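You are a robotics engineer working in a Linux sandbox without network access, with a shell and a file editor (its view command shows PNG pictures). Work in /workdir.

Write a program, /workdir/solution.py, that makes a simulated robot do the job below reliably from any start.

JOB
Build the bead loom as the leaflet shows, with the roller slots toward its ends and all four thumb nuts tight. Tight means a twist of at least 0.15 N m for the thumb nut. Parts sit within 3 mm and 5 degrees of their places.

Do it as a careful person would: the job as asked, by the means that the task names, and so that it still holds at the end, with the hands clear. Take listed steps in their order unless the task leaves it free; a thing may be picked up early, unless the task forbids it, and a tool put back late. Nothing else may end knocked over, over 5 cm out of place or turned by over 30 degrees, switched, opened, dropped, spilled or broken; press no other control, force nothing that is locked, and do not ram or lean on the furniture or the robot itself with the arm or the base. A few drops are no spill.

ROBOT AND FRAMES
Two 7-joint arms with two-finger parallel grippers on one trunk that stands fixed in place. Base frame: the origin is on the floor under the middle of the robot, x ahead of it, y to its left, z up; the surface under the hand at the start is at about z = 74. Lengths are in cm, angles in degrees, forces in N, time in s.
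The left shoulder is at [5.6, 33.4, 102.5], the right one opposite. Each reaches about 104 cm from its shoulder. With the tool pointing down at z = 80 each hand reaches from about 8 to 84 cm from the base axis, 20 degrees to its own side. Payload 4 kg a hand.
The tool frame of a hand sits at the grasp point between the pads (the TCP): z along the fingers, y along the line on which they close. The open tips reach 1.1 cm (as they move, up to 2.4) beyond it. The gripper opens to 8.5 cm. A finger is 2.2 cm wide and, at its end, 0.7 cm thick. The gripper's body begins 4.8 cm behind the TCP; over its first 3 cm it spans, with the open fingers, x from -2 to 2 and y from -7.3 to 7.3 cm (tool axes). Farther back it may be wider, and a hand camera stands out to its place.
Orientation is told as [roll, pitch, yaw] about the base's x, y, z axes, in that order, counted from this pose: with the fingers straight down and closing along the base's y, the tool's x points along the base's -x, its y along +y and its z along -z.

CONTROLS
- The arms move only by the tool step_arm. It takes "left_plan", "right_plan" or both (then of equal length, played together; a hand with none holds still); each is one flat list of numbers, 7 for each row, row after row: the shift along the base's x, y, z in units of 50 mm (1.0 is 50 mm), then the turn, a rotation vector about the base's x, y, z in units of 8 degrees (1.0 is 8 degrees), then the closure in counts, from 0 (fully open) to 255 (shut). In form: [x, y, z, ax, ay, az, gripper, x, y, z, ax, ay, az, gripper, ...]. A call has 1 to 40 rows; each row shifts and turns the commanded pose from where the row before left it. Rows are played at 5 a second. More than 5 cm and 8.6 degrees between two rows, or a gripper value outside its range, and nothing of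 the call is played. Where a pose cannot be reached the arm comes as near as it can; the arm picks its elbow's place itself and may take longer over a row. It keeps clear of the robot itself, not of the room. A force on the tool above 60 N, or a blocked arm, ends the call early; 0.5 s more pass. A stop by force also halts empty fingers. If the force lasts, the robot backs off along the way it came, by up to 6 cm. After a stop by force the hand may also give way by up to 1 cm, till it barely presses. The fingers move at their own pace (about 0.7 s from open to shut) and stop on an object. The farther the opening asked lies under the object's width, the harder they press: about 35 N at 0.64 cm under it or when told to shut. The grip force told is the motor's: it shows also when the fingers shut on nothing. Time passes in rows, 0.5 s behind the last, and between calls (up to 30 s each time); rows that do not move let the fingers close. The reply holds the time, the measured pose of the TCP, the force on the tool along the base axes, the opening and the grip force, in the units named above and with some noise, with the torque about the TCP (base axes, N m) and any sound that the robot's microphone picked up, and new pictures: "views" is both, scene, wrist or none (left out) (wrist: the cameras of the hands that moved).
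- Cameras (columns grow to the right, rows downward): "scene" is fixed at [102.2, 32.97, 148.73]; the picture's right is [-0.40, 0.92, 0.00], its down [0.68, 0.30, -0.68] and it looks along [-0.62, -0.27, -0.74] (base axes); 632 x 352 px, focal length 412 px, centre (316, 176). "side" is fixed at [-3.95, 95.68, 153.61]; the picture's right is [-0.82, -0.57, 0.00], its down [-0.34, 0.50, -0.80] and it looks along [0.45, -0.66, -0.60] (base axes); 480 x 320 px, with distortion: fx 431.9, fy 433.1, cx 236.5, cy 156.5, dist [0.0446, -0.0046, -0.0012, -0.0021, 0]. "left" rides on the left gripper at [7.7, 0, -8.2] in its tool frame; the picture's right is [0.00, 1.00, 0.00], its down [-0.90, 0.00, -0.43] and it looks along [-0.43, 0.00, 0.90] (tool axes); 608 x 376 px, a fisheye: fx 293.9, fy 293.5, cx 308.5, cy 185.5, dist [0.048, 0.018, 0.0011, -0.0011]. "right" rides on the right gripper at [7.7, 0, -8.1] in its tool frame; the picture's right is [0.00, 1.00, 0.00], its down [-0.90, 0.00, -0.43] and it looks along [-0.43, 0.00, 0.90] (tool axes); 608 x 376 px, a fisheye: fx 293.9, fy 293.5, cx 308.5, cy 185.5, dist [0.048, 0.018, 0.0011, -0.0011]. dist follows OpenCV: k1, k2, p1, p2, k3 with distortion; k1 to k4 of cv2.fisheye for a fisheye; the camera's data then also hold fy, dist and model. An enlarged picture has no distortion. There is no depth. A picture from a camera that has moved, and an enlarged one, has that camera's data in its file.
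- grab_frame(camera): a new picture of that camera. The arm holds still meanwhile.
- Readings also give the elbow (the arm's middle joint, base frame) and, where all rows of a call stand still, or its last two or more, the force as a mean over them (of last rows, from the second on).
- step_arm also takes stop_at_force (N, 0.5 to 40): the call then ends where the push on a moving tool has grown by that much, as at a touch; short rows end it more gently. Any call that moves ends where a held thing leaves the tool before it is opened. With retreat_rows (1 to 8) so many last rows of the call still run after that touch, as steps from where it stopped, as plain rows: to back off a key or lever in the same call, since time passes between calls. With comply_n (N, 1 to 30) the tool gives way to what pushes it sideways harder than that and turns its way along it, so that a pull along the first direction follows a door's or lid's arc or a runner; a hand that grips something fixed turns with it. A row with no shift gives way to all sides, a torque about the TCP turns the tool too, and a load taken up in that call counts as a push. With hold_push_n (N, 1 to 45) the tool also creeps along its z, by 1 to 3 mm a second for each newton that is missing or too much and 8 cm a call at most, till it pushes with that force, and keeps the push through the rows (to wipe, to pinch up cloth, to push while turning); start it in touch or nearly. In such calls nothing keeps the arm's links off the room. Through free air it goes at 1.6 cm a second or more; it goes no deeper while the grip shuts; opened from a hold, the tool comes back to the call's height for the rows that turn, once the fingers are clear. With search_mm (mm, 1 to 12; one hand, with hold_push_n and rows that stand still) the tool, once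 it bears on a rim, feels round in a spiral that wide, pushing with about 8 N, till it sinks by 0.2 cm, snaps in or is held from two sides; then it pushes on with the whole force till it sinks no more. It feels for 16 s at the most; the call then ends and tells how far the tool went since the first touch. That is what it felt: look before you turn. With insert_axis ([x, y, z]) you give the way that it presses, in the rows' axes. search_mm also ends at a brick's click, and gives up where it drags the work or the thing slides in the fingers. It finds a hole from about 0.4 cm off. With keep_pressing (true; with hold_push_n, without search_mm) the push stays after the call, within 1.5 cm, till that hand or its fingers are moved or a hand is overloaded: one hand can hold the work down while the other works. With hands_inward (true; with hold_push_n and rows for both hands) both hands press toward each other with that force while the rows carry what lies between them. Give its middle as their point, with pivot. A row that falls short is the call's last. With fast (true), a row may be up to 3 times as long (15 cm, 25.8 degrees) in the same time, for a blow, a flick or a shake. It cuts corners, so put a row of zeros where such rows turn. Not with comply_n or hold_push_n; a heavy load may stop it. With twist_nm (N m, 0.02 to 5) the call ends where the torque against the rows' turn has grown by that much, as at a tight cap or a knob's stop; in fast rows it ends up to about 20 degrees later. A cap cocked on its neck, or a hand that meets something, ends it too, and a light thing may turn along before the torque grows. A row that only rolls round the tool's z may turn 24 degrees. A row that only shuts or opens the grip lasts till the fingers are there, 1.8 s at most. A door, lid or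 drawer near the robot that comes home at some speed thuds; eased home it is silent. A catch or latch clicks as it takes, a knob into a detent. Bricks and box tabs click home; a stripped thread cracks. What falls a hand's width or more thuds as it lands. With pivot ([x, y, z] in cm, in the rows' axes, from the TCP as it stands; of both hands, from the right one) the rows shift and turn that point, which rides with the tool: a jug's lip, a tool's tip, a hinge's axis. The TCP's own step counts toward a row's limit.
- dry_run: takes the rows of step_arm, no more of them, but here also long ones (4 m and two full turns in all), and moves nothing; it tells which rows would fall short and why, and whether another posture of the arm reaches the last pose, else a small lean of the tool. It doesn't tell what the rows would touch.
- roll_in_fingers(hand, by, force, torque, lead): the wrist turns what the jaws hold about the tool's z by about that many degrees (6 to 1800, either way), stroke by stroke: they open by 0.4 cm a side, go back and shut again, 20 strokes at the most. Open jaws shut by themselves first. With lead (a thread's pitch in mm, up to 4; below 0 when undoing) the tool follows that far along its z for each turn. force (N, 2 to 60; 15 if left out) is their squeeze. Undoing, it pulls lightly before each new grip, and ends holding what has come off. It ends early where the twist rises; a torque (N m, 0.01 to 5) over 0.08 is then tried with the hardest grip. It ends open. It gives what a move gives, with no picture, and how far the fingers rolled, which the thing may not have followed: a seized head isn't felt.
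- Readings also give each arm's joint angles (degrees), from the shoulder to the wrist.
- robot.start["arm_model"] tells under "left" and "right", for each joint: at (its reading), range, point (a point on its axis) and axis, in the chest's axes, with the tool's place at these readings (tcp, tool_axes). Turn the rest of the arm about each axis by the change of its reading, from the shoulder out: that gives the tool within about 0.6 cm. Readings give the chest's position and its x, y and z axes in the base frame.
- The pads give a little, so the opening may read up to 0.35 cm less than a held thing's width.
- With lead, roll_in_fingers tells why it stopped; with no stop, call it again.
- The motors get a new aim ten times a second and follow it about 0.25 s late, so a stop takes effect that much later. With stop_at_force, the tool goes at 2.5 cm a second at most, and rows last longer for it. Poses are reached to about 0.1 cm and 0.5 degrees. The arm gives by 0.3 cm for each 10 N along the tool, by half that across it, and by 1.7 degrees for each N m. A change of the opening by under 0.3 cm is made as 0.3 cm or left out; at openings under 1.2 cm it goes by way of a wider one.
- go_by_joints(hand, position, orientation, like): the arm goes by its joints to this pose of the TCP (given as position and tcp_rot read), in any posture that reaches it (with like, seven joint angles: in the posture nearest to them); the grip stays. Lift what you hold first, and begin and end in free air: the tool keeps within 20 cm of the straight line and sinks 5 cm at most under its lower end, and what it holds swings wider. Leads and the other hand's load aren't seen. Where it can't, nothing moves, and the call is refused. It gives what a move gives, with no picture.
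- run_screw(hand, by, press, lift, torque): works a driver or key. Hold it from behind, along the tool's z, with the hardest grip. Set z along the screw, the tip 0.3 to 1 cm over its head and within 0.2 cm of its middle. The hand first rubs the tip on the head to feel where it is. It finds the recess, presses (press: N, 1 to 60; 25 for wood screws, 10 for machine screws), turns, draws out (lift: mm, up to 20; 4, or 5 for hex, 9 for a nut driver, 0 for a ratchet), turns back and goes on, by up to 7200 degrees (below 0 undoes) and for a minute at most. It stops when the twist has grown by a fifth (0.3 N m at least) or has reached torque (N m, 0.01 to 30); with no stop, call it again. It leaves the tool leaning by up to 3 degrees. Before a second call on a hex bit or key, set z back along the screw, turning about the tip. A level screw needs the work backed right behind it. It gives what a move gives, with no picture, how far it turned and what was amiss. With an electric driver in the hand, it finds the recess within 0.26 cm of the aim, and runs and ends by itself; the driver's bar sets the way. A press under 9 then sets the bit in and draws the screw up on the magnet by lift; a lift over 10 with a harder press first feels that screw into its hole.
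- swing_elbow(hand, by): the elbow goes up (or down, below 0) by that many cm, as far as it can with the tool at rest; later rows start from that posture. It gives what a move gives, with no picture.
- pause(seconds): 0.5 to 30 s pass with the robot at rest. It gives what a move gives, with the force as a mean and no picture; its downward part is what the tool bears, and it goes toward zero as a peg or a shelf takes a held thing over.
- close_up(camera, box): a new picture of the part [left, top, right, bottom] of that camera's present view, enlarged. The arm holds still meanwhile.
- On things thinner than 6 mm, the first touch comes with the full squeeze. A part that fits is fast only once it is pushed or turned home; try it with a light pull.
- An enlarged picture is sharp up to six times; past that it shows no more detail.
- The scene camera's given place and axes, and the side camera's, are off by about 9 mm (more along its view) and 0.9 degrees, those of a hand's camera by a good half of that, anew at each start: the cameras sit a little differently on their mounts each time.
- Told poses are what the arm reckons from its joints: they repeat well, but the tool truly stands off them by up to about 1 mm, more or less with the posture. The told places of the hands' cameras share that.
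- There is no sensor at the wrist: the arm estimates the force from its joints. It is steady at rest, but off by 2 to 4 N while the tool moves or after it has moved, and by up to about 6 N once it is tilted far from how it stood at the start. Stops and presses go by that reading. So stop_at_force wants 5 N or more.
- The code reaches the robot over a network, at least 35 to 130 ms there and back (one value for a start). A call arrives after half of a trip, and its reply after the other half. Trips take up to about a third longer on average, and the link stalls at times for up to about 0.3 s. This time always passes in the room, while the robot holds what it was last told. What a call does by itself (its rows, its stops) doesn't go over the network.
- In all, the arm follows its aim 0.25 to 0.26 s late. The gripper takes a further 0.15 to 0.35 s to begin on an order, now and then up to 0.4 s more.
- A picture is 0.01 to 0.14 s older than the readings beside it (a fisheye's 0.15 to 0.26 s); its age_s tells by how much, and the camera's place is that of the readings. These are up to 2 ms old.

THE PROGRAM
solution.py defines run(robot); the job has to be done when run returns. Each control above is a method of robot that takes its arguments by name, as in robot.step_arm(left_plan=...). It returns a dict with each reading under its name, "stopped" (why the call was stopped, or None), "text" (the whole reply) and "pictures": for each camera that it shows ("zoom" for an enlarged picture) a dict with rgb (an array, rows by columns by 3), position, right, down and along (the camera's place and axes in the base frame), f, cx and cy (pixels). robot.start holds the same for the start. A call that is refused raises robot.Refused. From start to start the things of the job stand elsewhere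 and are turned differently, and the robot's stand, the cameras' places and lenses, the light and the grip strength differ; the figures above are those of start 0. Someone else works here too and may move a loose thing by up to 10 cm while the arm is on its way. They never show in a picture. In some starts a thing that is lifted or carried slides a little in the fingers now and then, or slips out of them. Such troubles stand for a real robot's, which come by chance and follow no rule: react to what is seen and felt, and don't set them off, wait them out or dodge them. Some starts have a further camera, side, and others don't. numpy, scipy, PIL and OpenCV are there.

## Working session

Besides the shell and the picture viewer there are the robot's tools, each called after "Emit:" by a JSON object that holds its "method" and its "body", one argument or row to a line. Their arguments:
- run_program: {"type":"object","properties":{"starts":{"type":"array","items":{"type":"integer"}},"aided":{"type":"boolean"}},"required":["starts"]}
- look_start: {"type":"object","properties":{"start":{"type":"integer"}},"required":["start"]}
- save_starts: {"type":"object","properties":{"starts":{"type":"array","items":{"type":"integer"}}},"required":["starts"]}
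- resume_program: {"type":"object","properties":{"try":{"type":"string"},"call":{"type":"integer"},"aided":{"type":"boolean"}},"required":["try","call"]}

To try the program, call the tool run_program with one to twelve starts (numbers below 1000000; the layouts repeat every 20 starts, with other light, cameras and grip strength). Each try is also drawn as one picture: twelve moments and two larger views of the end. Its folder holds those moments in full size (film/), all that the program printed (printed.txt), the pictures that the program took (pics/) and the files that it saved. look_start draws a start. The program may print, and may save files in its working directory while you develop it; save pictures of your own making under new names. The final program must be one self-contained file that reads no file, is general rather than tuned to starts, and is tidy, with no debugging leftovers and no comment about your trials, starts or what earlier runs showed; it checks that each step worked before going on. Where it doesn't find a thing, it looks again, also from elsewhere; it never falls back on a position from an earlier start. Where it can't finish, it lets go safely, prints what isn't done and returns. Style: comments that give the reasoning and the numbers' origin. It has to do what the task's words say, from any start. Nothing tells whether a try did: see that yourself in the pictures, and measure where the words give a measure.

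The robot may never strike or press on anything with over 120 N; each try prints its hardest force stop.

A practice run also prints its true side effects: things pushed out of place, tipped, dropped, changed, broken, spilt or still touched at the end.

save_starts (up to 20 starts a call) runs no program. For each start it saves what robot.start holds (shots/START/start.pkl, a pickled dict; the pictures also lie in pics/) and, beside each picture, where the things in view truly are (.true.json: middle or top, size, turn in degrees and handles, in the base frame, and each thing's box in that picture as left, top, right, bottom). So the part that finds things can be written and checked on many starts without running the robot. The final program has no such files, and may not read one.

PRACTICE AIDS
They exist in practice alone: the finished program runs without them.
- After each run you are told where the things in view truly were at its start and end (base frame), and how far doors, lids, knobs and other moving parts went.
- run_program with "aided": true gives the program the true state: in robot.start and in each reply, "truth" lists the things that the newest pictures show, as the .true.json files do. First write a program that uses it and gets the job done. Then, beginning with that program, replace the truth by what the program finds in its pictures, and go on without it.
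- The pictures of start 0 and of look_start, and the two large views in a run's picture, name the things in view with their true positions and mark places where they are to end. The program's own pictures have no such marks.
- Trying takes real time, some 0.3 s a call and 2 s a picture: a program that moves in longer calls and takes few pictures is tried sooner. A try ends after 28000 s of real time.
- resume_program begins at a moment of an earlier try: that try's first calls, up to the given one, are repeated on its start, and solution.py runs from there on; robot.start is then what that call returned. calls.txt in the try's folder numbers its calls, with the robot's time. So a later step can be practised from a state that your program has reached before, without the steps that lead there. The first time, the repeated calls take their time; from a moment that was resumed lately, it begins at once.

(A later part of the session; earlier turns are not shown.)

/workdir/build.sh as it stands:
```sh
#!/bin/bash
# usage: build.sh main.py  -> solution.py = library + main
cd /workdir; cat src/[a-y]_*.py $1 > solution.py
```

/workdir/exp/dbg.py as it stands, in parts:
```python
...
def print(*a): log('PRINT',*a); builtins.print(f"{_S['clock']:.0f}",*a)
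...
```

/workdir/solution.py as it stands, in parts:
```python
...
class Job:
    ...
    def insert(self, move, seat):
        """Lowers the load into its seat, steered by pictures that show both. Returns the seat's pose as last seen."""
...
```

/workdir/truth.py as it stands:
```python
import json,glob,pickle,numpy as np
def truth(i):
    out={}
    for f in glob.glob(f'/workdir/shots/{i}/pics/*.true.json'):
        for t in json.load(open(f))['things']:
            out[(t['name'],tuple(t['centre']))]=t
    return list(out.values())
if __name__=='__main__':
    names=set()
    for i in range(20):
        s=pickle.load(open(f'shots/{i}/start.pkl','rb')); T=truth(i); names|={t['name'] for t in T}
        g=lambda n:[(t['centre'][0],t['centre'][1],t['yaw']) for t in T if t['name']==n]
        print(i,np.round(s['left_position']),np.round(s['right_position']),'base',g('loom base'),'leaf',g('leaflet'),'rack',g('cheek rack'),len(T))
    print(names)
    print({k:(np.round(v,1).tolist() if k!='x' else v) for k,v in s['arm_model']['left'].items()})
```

```bash
cd /workdir && sed -n 260,500p src/h_job.py; cat exp/dbg.py exp/drop.py; cat summ.py; cat tf.py
```

```text
        hand.go(shift(z=2.5) @ hand.aim, 1.0)

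    def release(self, hand, opening):
        self.bench.in_hand = None
        hand.let_go(opening)
        hand.go(shift(z=6) @ hand.aim, 1.5)

    def tool_for(self, hand, goal):
        """The tool pose that has the load at the goal, if the arm can take it and it is clear."""
        T = goal @ inverse(hand.load.pose)
        relief = Relief(self.bench.table.z, self.bench.things())
        if not np.isfinite(hand.strain(T)) or relief.clearance(apply(T, skin(*[round(hand.width, 1)] * 2))) < -0.1:
            raise Trouble(f'the {hand.load.kind.name} has shifted too far in the fingers')
        return T

    def set_down(self, move):
        """Leaves the load on the table, let down until it touches. How it then lies has to be seen."""
        hand, kind = move.hand, move.hand.load.kind
        T = move.goal @ inverse(hand.load.pose)
        self.travel(hand, shift(z=5) @ T)    # higher than it can have slid
        with suppress(Trouble):              # if it can't be set down as planned, it is set down as it hangs
            self.see_load(hand, hand.look_closely(apply(hand.pose, hand.load.shape.corners), 3))
            T = self.tool_for(hand, move.goal)
        hand.go(shift(z=max(hand.aim[2, 3] - T[2, 3], 2)) @ T, 1.0)
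        hand.feel_to(shift(z=-1) @ T, 0.4, 7)
        self.bench.others.append(Thing(kind, move.goal, in_doubt=True))
        self.release(hand, move.grip.opening)

    def put_aside(self, hand):
        """Frees the hand of a part that it can't go on with: on the nearest good spot, upright if that can be."""
        part = Thing(hand.load.kind, hand.pose @ hand.load.pose)
        width = round(hand.load_width, 1)
        grip = Grip(inverse(hand.load.pose), apply(inverse(hand.load.pose), UP), width, width + 1.2, 0)
        planner = Planner(self.bench, part, [hand], self.failures)
        spots = list(planner.free_spots())
        for flips, spot in product(range(3), spots):
            for move in planner.set_downs(part, {hand: [(grip, 0)]}, spot, flips)[:3]:
                if hand.can_reach(move.goal @ grip.pose):
                    return self.set_down(move)
        if not spots:
            raise Trouble(f'there is no room to set a {part.kind.name} down')
        hanging = tool(spots[0], bearing(spots[0] - hand.shoulder) + 90 * hand.sign) @ hand.load.pose
        goal = shift(z=spots[0][2] - apply(hanging, part.kind.shape.corners)[:, 2].min()) @ hanging
        return self.set_down(Move(hand, part, grip, goal, 0))

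    def insert(self, move, seat):
        """Lowers the load into its seat, steered by pictures that show both. Returns the seat's pose as last seen."""
        hand, kind, loom = move.hand, seat.kind, self.bench.base.pose
        place = inverse(loom) @ move.goal
        self.travel(hand, shift(z=kind.entry + 3) @ move.goal @ inverse(hand.load.pose))
        for _ in range(8):
            view = hand.look_closely(np.vstack([self.round_seat(seat), apply(hand.pose, hand.load.shape.corners)]), 0.5)
            self.see_load(hand, view)
            loom = self.see_loom(view, seat, Thing(kind, hand.pose @ hand.load.pose))
            T = self.tool_for(hand, loom @ place)
            ready = shift(z=kind.entry + 0.4) @ T
            off, turned = gap(hand.pose, ready)
            hand.go(shift(z=max(hand.aim[2, 3] - ready[2, 3], 0)) @ ready, 1.0)    # across first, then down
            if off > 0.3 or turned > 2:
                hand.go(ready, 1.0, stop_at_force=GUARD)
                continue
            hand.feel_to(shift(z=-0.4) @ T, 0.3, 6 if kind is NUT else 9)
            if hand.pose[2, 3] - T[2, 3] < 0.25:
                return loom @ seat.pose
            hand.go(ready, 1.0)
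        raise Trouble(f'a {kind.name} would not go into its place')

    def start_nut(self, hand, stud):
        """The first stroke, about the stud and not about the tool: the nut may sit off the middle of the pads."""
        if lean_of(hand.pose) > 6:
            raise Trouble('a nut sits askew in the fingers')
        pressed = shift(z=-0.1) @ hand.aim    # 3 N, so that the thread catches
        room = STROKE + hand.sign * (hand.winding(hand.pose) - wound_back(hand))
        poses = [stud @ shift(z=-a / 3600) @ turn(z=-a) @ inverse(stud) @ pressed for a in np.arange(0, room, 7.5)]
        hand.play(rows_through([hand.aim, *poses]))
        self.bench.in_hand = None
        hand.let_go(NUT_OPENING)

    def nut_grip(self, hand, nut):
        """The upright tool pose round a nut on its stud, across flats, with the wrist wound back."""
        position = nut[:3, 3] + (0.95 + tip_reach(NUT_FLATS)) * UP    # the tips pass 0.25 over the comb's spring
        poses = [tool(position, bearing(nut[:3, 0]) + a) for a in range(0, 360, 30)]
        return min(poses, key=lambda T: abs(hand.winding(T) - wound_back(hand)))

    def tighten(self, hand, seat):
        """Runs a nut down in strokes, with a look before each, and pulls it up once it meets the comb."""
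        stud, stopped = self.bench.base.pose @ seat.pose, False
        for _ in range(20):    # six turns take nine strokes
            T = self.nut_grip(hand, stud)
            hand.go(tool(np.r_[T[:2, 3], hand.aim[2, 3]], yaw_of(hand.aim)), 1.0)
            hand.roll(hand.spin(hand.aim, T), 20)
            stud, nut = self.see_seated(hand, seat)
            hand.go(self.nut_grip(hand, stud @ nut), 1.0, stop_at_force=GUARD)
            hand.grip(0)
            if abs(hand.width - NUT_FLATS) > 0.35:
                hand.let_go(NUT_OPENING)
                raise Trouble('the fingers did not close on a nut as they should', stud[:3, 3])
            if not (stopped and nut[2, 3] < 0.2):
                hand.play([np.r_[0, 0, -0.07, 0, 0, 0]])    # what the stroke will sink
                stopped = hand.roll(-STROKE, 20, twist_nm=TWIST)
            elif hand.roll(-60, 1.5, twist_nm=TWIST):
                # A stop lets the wrist spring back, which can ease the nut. So the last thing that the nut
                # feels is a turn onward, and the fingers open while that goes on.
                hand.roll(-9, 1.5)
                hand.open_to(NUT_OPENING)
                hand.roll(-6, 1)
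                hand.let_go(NUT_OPENING)
                seat.done = True
                return
            else:
                stopped = False
            hand.let_go(NUT_OPENING)
        raise Trouble('a nut does not come tight')

    def finish(self, seat, hand=None):
        """Makes sure of a filled seat. The hand that has just filled it is still there."""
        goal = self.bench.base.pose @ seat.pose
        if seat.kind is NUT:
            if not hand:
                hand = self.use(min(self.hands, key=lambda h: h.strain(shift(z=7) @ self.nut_grip(h, goal))))
                self.travel(hand, shift(z=7) @ self.nut_grip(hand, goal), NUT_OPENING)
                stud, nut = self.see_seated(hand, seat)
                hand.go(shift(z=7) @ self.nut_grip(hand, stud @ nut))
                hand.go(self.nut_grip(hand, stud @ nut), 1.0, stop_at_force=GUARD)
            self.tighten(hand, seat)
            hand.go(shift(z=6) @ hand.aim, 1.5)
        else:
            if not hand:
                hand = self.hand_for(goal[:3, 3])
                self.travel(hand, self.vantage(hand, goal[:3, 3], 22, 60, 0), FULLY_OPEN)
            self.see_seated(hand, seat)
            seat.done = True

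    def choose(self, kind):
        """The next move for a kind, its planner, and the seat that it fills (None if the part stops over)."""
        bench = self.bench
        empty, parts = bench.open_seats(kind), bench.of_kind(kind)
        goals = [bench.base.pose @ seat.landing for seat in empty]
        planners = [Planner(bench, part, self.hands, self.failures) for part in parts]
        takes = [planner.takes(part) for planner, part in zip(planners, parts)]
        moves = [[planner.move(part, ways, goal, kind is NUT) for goal in goals]
                 for planner, part, ways in zip(planners, parts, takes)]
        # The parts are dealt out to the seats as a whole, so that the last isn't left with one it can't reach.
        # One that has fallen on the base goes first, since it may lie in the way of another.
        costs = np.array([[move.cost if move else 30 for move in row] for row in moves])
        on_base = [Relief(0, [bench.base]).under(part.shape.corners).any() for part in parts]
        for i, j in sorted(zip(*linear_sum_assignment(costs)), key=lambda pair: (not on_base[pair[0]], costs[pair])):
            if moves[i][j]:
                return moves[i][j], planners[i], empty[j]
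            move = planners[i].stopover(parts[i], takes[i], goals[j])
            if move:
                return move, planners[i], None
        for part in parts:
            part.in_doubt = True
        raise Trouble(f'no {kind.name} lies so that it can be taken')

    def fetch(self, kind):
        """Does the next thing that brings a part of this kind nearer to its seat."""
        bench = self.bench
        if bench.missing(kind) and not (self.searched and bench.of_kind(kind)):
            if self.searched:
                bench.phantoms.clear()    # one of them may have been wronged
            self.searched = True
            bench.take_stock(self.survey())
            if not bench.of_kind(kind):
                raise Trouble(f'no {kind.name} is to be seen')
        for part in bench.of_kind(kind):
            if part.in_doubt:
                return bench.inspect(self.views_round(part.middle, kind.radius + 3, 24), part)
        move, planner, seat = self.choose(kind)
        hand = self.use(move.hand)
        for T in (move.part.pose @ move.grip.pose, move.goal @ move.grip.pose):
            if not hand.can_reach(T):
                self.failures.append((hand.side, T))
                raise Trouble(f'the {hand.side} arm has no posture for the grip that was meant')
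        self.searched = False
        self.take(move, planner)
        if not seat:
            return self.set_down(move)
        goal = self.insert(move, seat)
        if kind is NUT:
            self.start_nut(hand, goal)
        else:
            self.release(hand, move.grip.opening)
        seat.filled = True
        return self.finish(seat, hand)

    def recover(self, trouble):
        """Gets the picture of the table right again and the hands empty."""
        self.bench.in_hand = next((hand.load.kind for hand in self.hands if hand.load), None)
        if trouble.near is not None:
            self.look_round(trouble.near)
        for hand in self.hands:
            if hand.load:
                self.put_aside(hand)

    def work(self):
        """Fills the seats in the leaflet's order, and looks the rollers over once more: nothing holds them down."""
        known, trouble, looked_over, patience, most_done = False, None, False, PATIENCE, 0
        while patience > 0:
            patience -= 1
            try:
                if not known:
                    self.get_to_know()
                    known = True
                elif trouble:
                    self.recover(trouble)
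                trouble = None
                seat = min((s for s in self.bench.seats if not s.done), key=lambda s: not s.filled, default=None)
                if seat and seat.filled:
                    self.finish(seat)
                elif seat:
                    self.fetch(seat.kind)
                elif looked_over:
                    return
                else:
                    looked_over = True
                    for seat in self.bench.seats:
                        seat.done = seat.kind is not ROLLER
            except Trouble as new:
                trouble = new
                print(f'Trouble: {trouble}.')
            done = sum(seat.done for seat in self.bench.seats)
            if done > most_done:
                most_done, patience = done, PATIENCE


def run(robot):
    job = Job(robot)
    job.work()
    for hand in job.hands:
        job.park(hand)
    undone = [seat.kind.name for seat in job.bench.seats if not seat.done]
    print(f'Not done: {", ".join(undone)}.' if undone else 'The loom is built and its four nuts are tight.')


# ======== development wrappers ========
import pickle, builtins, time, traceback, sys
_LOG=open('log.txt','w'); _J=open('joints.txt','w'); _N=[0]; _S=dict(clock=0,calls=0,truth=[],t0=time.time(),where='')
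np.set_printoptions(precision=2,suppress=True,linewidth=200)
def log(*a): builtins.print(f"{_S['clock']:6.0f} #{_S['calls']}",*a,file=_LOG,flush=True)
def print(*a): log('PRINT',*a); builtins.print(f"{_S['clock']:.0f}",*a)
def extra(reply): return [l for l in reply['text'].split('\n') if not l.startswith(('left_','right_','chest','clock','left joints','right joints','truth'))]
def show(name,*ms):
    ims={}
    for m in ms:
      for o in (m.outlines if hasattr(m,'outlines') else m):
        im=ims.setdefault(id(o.view),o.view.rgb[:,:,::-1].copy()); W=int(round(max(.05*o.scale,2))); off,w=o.match(W)
        for p,k,ww in zip(o.pixels,off,w):
            cv2.circle(im,(int(p[0]*16),int(p[1]*16)),14,(0,255,0) if ww>0 and abs(k)<.65*W else (0,0,255),-1,cv2.LINE_AA,4)
    for im in ims.values():
        cv2.imwrite(f'd{_N[0]:03d}_{name}.jpg',im,[cv2.IMWRITE_JPEG_QUALITY,80]); _N[0]+=1
    return _N[0]-1
def six(T): return np.r_[T[:3,3],Rotation.from_matrix(T[:3,:3]).as_rotvec(degrees=True)]
class Budget(BaseException): pass
class Proxy:
    def __init__(s,r): s._r=r; s.start=r.start; s.Refused=r.Refused
    def __getattr__(s,n):
        f=getattr(s._r,n)
        def call(**k):
            _S['calls']+=1
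            if _S['calls']>_S.get('most',2500) or time.time()-_S['t0']>_S.get('secs',4000): raise Budget()
            r=f(**k)
            _S['clock']=r.get('clock',_S['clock'])
            if r.get('truth'): _S['truth']=r['truth']
            if n in('step_arm','go_by_joints','swing_elbow'):
                sd=k.get('hand') or ('left' if 'left_plan' in k else 'right')
                builtins.print(_S['calls'],sd,*[np.round(r[sd+'_'+q]).astype(int).tolist() for q in('position','tcp_rot','joint angles','elbow')],file=_J,flush=True)
            if n in('step_arm','dry_run'):
                e=[l.replace('the force on the tool changed by as much as was asked','FORCE').replace('the torque grew by the amount asked','TWIST').split('; the commanded')[0][:170] for l in extra(r) if 'every row is in reach' not in l]
                if e:
                    sd='left' if 'left_plan' in k else 'right'
                    log('   ',n,{a:b for a,b in k.items() if 'plan' not in a},e,r.get(sd+'_position'),r.get(sd+'_contact_force'),r.get(sd+'_grip_width'))
            return r
        return call
_locate=locate
def locate(views,shape,guess,*a,**k):
    m=_locate(views,shape,guess,*a,**k); who=sys._getframe(1).f_code.co_name
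    log('  ',who,six(inverse(guess)@m.pose),f'sh {m.share:.2f} n {m.count} d{show(who,m):03d}'); return m
def _trace(cls,name,after=None):
    f=getattr(cls,name)
    def g(self,*a,**k):
        def d(x):
            if isinstance(x,Hand): return x.side
            if isinstance(x,Move): return f'{x.hand.side} {x.part.kind.name} {x.part.middle}>{x.goal[:3,3]} cost {x.cost:.1f} lean {lean_of(x.part.pose@x.grip.pose):.0f}/{lean_of(x.goal@x.grip.pose):.0f} wind {x.hand.winding(x.part.pose@x.grip.pose):.0f}/{x.hand.winding(x.goal@x.grip.pose):.0f} open {x.grip.opening:.1f}'
            if isinstance(x,Seat): return f'{x.kind.name}@{x.pose[:2,3]}'
            if isinstance(x,Kind): return x.name
            if isinstance(x,np.ndarray) and x.size==3: return x
            return ''
        log(name,*map(d,a)); t=time.time(); r=f(self,*a,**k)
        if after: after(self,r,*a)
        return r
    setattr(cls,name,g)
def _line(t): return f'{t.kind.name} {t.middle} yaw {bearing(t.pose[:3,0]):.0f} up {t.pose[2,:3]}'+(' ?' if t.in_doubt else '')
def _dump(name,b,views,**k):
    pickle.dump(dict(views=[dict(pic=dict(v.picture,rgb=cv2.imencode('.png',v.rgb)[1]),pose=v.pose,blockers=v.blockers) for v in views],table=b.table.__dict__,base=b.base and b.base.pose,
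        seats=[(s.filled,s.done) for s in b.seats],others=[(t.kind.name,t.pose,t.in_doubt) for t in b.others],in_hand=b.in_hand and b.in_hand.name,stocked=b.stocked,truth=_S['truth'],**k),open(f"{name}{_S['calls']:04d}.pkl",'wb'))
def _truth(name):
    for t in _S['truth']:
        if name.split()[-1] in t['name'] and 'rack' not in t['name'] and 'rest' not in t['name']: log('      TRUE',t['name'],t['centre'],t.get('yaw'),t.get('size'))
_ts=Bench.take_stock
def take_stock(b,views,within=None):
    _dump('stock',b,views,within=within); old=list(b.others); t0=time.time(); _ts(b,views,within)
    log('take_stock',f'{time.time()-t0:.0f}s base',six(b.base.pose),'table',b.table.low,b.table.high,round(b.table.z,2),'missing',[k.name for k in(LEAFLET,RACK,REST,CHEEK,ROLLER,COMB,NUT) if b.missing(k)])
    for t in old:
        if t not in b.others: log('    gone',_line(t))
    for t in b.others:
        if t not in old: log('    new',_line(t))
    for k in(CHEEK,ROLLER,COMB,NUT):
        if old and b.open_seats(k): _truth(k.name)
Bench.take_stock=take_stock
_in=Bench.inspect
def inspect(b,views,part):
    _dump('insp',b,views,part=b.others.index(part)); old=list(b.others); t0=time.time(); log('inspect',_line(part))
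    _in(b,views,part)
    for t in b.others:
        if t not in old:
            m=confirm(views,t,solids_of(b.things(but=[t])),0.2)
            log(f'    is {time.time()-t0:.0f}s',_line(t),m and f'sh {m.share:.2f} d{show("inspect",m):03d}')
Bench.inspect=inspect
for _n in('find_table','survey','look_round','take','set_down','put_aside','insert','start_nut','tighten','finish'): _trace(Job,_n)
_trace(Job,'calibrate',lambda s,r,h: log('  camera',six(h.camera),'base',six(s.bench.base.pose)))
_trace(Job,'see_seated',lambda s,r,h,seat: log('  seated',six(r[1])))
_sp=Job.see_part
def see_part(s,h,p,k): _sp(s,h,p,k); log('      part',p.middle,f'tilt {angle(p.pose[:3,2],UP):.1f}')
Job.see_part=see_part
PATIENCE=16
_run=run
def run(robot):
    try: (main if 'main' in globals() else _run)(Proxy(robot))
    except Budget: print('BUDGET')
    except Exception: log(traceback.format_exc()); builtins.print(traceback.format_exc()[-600:])
    log('real',round(time.time()-_S['t0']))


# ======== fault injection ========
_R=np.random.default_rng(); _D=dict(n=0,armed=None)
_travel=Job.travel; _insert=Job.insert; _play=Hand.play
def insert(s,move,seat):
    k=seat.kind
    if k.name in _D['kinds'] and _D.setdefault(k.name,0)<_D['most'] and _R.random()<_D['p']:
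        _D[k.name]+=1; _D['armed']=int(_R.integers(0,26))
    try: return _insert(s,move,seat)
    finally: _D['armed']=None
def play(h,rows,**o):
    a=_D['armed']
    if a is None or not h.load: return _play(h,rows,**o)
    if a>=len(rows)-1:
        _D['armed']=max(a-len(rows)+1,0); return _play(h,rows,**o)
    _D['armed']=None; name=h.load.kind.name; h.load=None
    rows=rows[:a+5]; plan=np.array(h.plan_of(rows)[h.side+'_plan']).reshape(-1,7); plan[a:,6]=255*(1-(h.width+0.7)/FULLY_OPEN)
    h.read(h.robot.step_arm(**{h.side+'_plan':plan[:40].ravel().tolist()})); h.aim=h.pose; h.grip(h.width+.2); h.grip(0)
    raise Trouble(f'INJECTED {name} at {h.pose[:3,3]}',h.pose[:3,3])
Job.insert=insert; Hand.play=play
_work=Job.fetch
def fetch(s,kind):
    if kind.name==_D.get('stop'): raise Budget()
    return _work(s,kind)
Job.fetch=fetch
def main(robot):
    _R.bit_generator.state=np.random.default_rng(int(abs(robot.start['left_position'][0])*1000)+SEED).bit_generator.state
    _run(robot)
import sys,re,glob,numpy as np
for run in sys.argv[1:]:
  for d in sorted(glob.glob(f'/workdir/runs/{run}*')):
    try: L=open(d+'/log.txt').read().split('\n')
    except: continue
    sh={}
    for l in L:
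        m=re.search(r'(see_\w+|calibrate) \[.*sh ([\d.]+)',l)
        if m: sh.setdefault(m[1],[]).append(float(m[2]))
    print(d.split('/')[-1],L[-2].strip(),{k:(min(v),round(float(np.median(v)),2),len(v)) for k,v in sh.items()})
    for l in L:
        if 'PRINT' in l or 'Error' in l or ('step_arm' in l and 'FORCE' not in l and 'TWIST' not in l) or 'dry_run' in l or ("'stop_at_force': 10" in l): print('    ',l.strip()[:260])
# offline planner test with fallen parts
from tp import *
def job_of(b,hands):
    j=Job.__new__(Job); j.bench,j.hands,j.failures=b,hands,[]; return j
def trial(i,kind,rng):
    b,hands=truth_bench(i); order=[CHEEK,ROLLER,COMB,NUT]
    for k in order[:order.index(kind)]:
        for s in b.seats:
            if s.kind is k: s.filled=True
        b.others=[t for t in b.others if t.kind is not k]
    ss=[s for s in b.seats if s.kind is kind]; rng.shuffle(ss); ps=b.of_kind(kind)
    if len(ps)<len(ss): return None
    rng.shuffle(ps); n=rng.integers(len(ss))
    for s in ss[:n]: s.filled=True
    for p in ps[:n+1]: b.others.remove(p)
    src=ps[n].middle; dst=(b.base.pose@ss[n].pose)[:3,3]; R=Relief(74,b.things())
    for _ in range(200):
        rest,fl,_y=kind.rests[rng.choice({CHEEK:[1,2],ROLLER:[0],COMB:[0,2,3,4],NUT:[0,1,1,2,3]}[kind])]
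        p=src+(dst-src)*rng.random()+rng.normal(size=3)*4
        T=shift(*p[:2],0)@turn(z=rng.random()*360)@shift(*-apply(rest,kind.marks[0])[:2])@rest
        u=R.under(apply(T,kind.probes))
        if np.ptp(u)<0.05 and u.max()<76.5 and b.table.holds(p,2): break
    else: return None
    part=Thing(kind,shift(z=u.max())@T); b.others.append(part); out=[f'{i} {kind.name} fl{fl} {part.middle.round()}']; t0=time.time()
    goal=b.base.pose@ss[n].landing
    for it in range(5):
        pl=Planner(b,part,hands,[]); tk=pl.takes(part)
        m=pl.move(part,tk,goal,kind is NUT)
        if m: out.append(f'OK {m.cost:.1f}/{lean_of(part.pose@m.grip.pose):.0f}/{lean_of(m.goal@m.grip.pose):.0f}'); break
        m=pl.stopover(part,tk,goal)
        if not m: out.append(f'FAIL takes {[int(sum(np.isfinite(c) for _,c in v)) for v in tk.values()]}'); pickle.dump((i,b.base.pose,[s.filled for s in b.seats],[(t.kind.name,t.pose) for t in b.others]),open(f'tmp/tf_{i}_{kind.name[-3:]}.pkl','wb')); break
        out.append(f'[{m.cost:.1f}/{lean_of(part.pose@m.grip.pose):.0f}/{lean_of(m.goal@m.grip.pose):.0f} f{kind.flips(m.goal)}]'); part.pose=m.goal
    print(*out,f'{time.time()-t0:.0f}s',flush=True)
if __name__=='__main__':
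    rng=np.random.default_rng(int(sys.argv[1]))
    for k in sys.argv[2:]:
        for i in range(20): trial(i,KINDS[k],rng)
```

```bash
cd /workdir && cp -r src old/src_021 && ./build.sh "exp/dbg.py" && cd tmp && python3 -c "
import sys; sys.path.insert(0,'/workdir')
import solution; print('ok')" && python3 -m pyflakes /workdir/solution.py 2>&1 | head -20; ls /workdir/runs | tail -5; cat /workdir/tp.py /workdir/dv.py
```

```text
ok
python3.13: No module named pyflakes
019_start2
019_start3
019_start5
019_start9
020_start2
# offline planner test on true layouts
from dv import *
import sys
class R: pass
def truth_bench(i):
    tr=truth(i); s=pickle.load(open(f'shots/{i}/start.pkl','rb')); r=R(); r.start=s
    hands=[Hand(r,x) for x in('left','right')]
    tb=Table.__new__(Table); tb.z=74.; lf=[t for t in tr if t['name']=='leaflet']
    b=Bench(tb); g=lambda n:[t for t in tr if t['name']==n]
    P=lambda t,z,dy: shift(*t['centre'][:2],z if z>50 else t['centre'][2]+z)@turn(z=t['yaw']+dy)
    b.set_base(P(g('loom base')[0],74,0))
    b.others=[Thing(RACK,P(t,74,90)) for t in g('cheek rack')]+[Thing(REST,P(t,74,0)) for t in g('roller rest')]+[Thing(CHEEK,P(t,75.75,0)) for t in g('loom cheek')]+[Thing(ROLLER,P(t,-.03,90)) for t in g('warp roller')]+[Thing(COMB,P(t,74,90)) for t in g('warp comb')]+[Thing(NUT,P(t,74,15)) for t in g('thumb nut')]
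    near=b.base.pose[0,3]-20
    for t in lf: b.others.append(Thing(LEAFLET,P(t,74,wrap(2*t['yaw'])/2-t['yaw'] if abs(wrap(2*t['yaw']))<90 else wrap(2*(t['yaw']+90))/2-t['yaw'])@shift(-9.65))); near=b.others[-1].pose[0,3]-39
    tb.low=np.array([near,-55.]); tb.high=np.array([near+60,65.]); tb.bare=np.ones(lattice(1.,74).shape[:2],np.uint8)
    return b,hands
if __name__=='__main__':
  for i in map(int,sys.argv[1:]):
    b,hands=truth_bench(i); t0=time.time(); out=[]
    for kind in (CHEEK,ROLLER,COMB,NUT):
        for it in range(8):
            ss=[s for s in b.seats if s.kind is kind and not s.filled]; ps=b.of_kind(kind)
            if not ss or not ps: break
            pl=[Planner(b,p,hands,[]) for p in ps]; tk=[q.takes(p) for q,p in zip(pl,ps)]
            mv=[[q.move(p,t,b.base.pose@s.pose,kind is NUT) for s in ss] for q,p,t in zip(pl,ps,tk)]
            C=np.array([[m.cost if m else 30 for m in r] for r in mv]); a,c=min(zip(*linear_sum_assignment(C)),key=lambda k:C[k])
            m=mv[a][c]
            if m:
                ss[c].filled=True; b.others.remove(ps[a]); out.append(f'{kind.name[:3]}:{m.hand.side[0]}{m.cost:.1f}'+(f'/{lean_of(ps[a].pose@m.grip.pose):.0f}' if lean_of(ps[a].pose@m.grip.pose)>1 else ''))
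            else:
                m=pl[a].stopover(ps[a],tk[a],b.base.pose@ss[c].pose)
                if not m: out.append(f'FAIL {kind.name} {ps[a].middle}'); break
                out.append(f'[{m.hand.side[0]}{m.cost:.1f}/{lean_of(ps[a].pose@m.grip.pose):.0f} {ps[a].middle[:2].round()}>{m.goal[:2,3].round()}]'); ps[a].pose=m.goal
    print(i,f'{time.time()-t0:.0f}s',*out)
import glob,pickle,os,numpy as np,cv2,time
from mont import mont
from truth import truth
g={}
exec(compile(''.join(open(f).read() for f in sorted(glob.glob('/workdir/src/[a-y]_*.py'))),'src','exec'),g)
globals().update({k:v for k,v in g.items() if not k.startswith('__')})
np.set_printoptions(precision=2,suppress=True,linewidth=200)
def six(T): return np.r_[T[:3,3],Rotation.from_matrix(T[:3,:3]).as_rotvec(degrees=True)]
KINDS={k.name:k for k in(BASE,RACK,REST,LEAFLET,CHEEK,ROLLER,COMB,NUT)}
def load(f):
    d=pickle.load(open(f,'rb'))
    views=[View(dict(v['pic'],rgb=cv2.imdecode(v['pic']['rgb'],1)),v['pose'],v['blockers']) for v in d['views']]
    t=Table.__new__(Table); t.__dict__=d['table']; b=Bench(t); b.base=Thing(BASE,d['base'])
    for s,(f_,dn) in zip(b.seats,d['seats']): s.filled,s.done=f_,dn
    b.others=[Thing(KINDS[n],T,q) for n,T,q in d['others']]; b.in_hand=KINDS.get(d['in_hand']); b.stocked=d['stocked']
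    return b,views,d
def line(t): return f'{t.kind.name} {t.middle} yaw {bearing(t.pose[:3,0]):.0f} up {t.pose[2,:3]}'+(' ?' if t.in_doubt else '')
def overlay(views,things,known=()):
    ims=[]
    for v in views:
        im=v.rgb[:,:,::-1].copy()
        for t in things:
            o=Outline(v,t.kind.shape,t.pose,known); W=int(round(max(.05*o.scale,2))); off,w=o.match(W)
            for q,k,ww in zip(o.pixels,off,w): cv2.circle(im,(int(q[0]),int(q[1])),1,(0,255,0) if ww>0 and abs(k)<.65*W else (0,0,255),-1)
        ims.append(im)
    return ims
```

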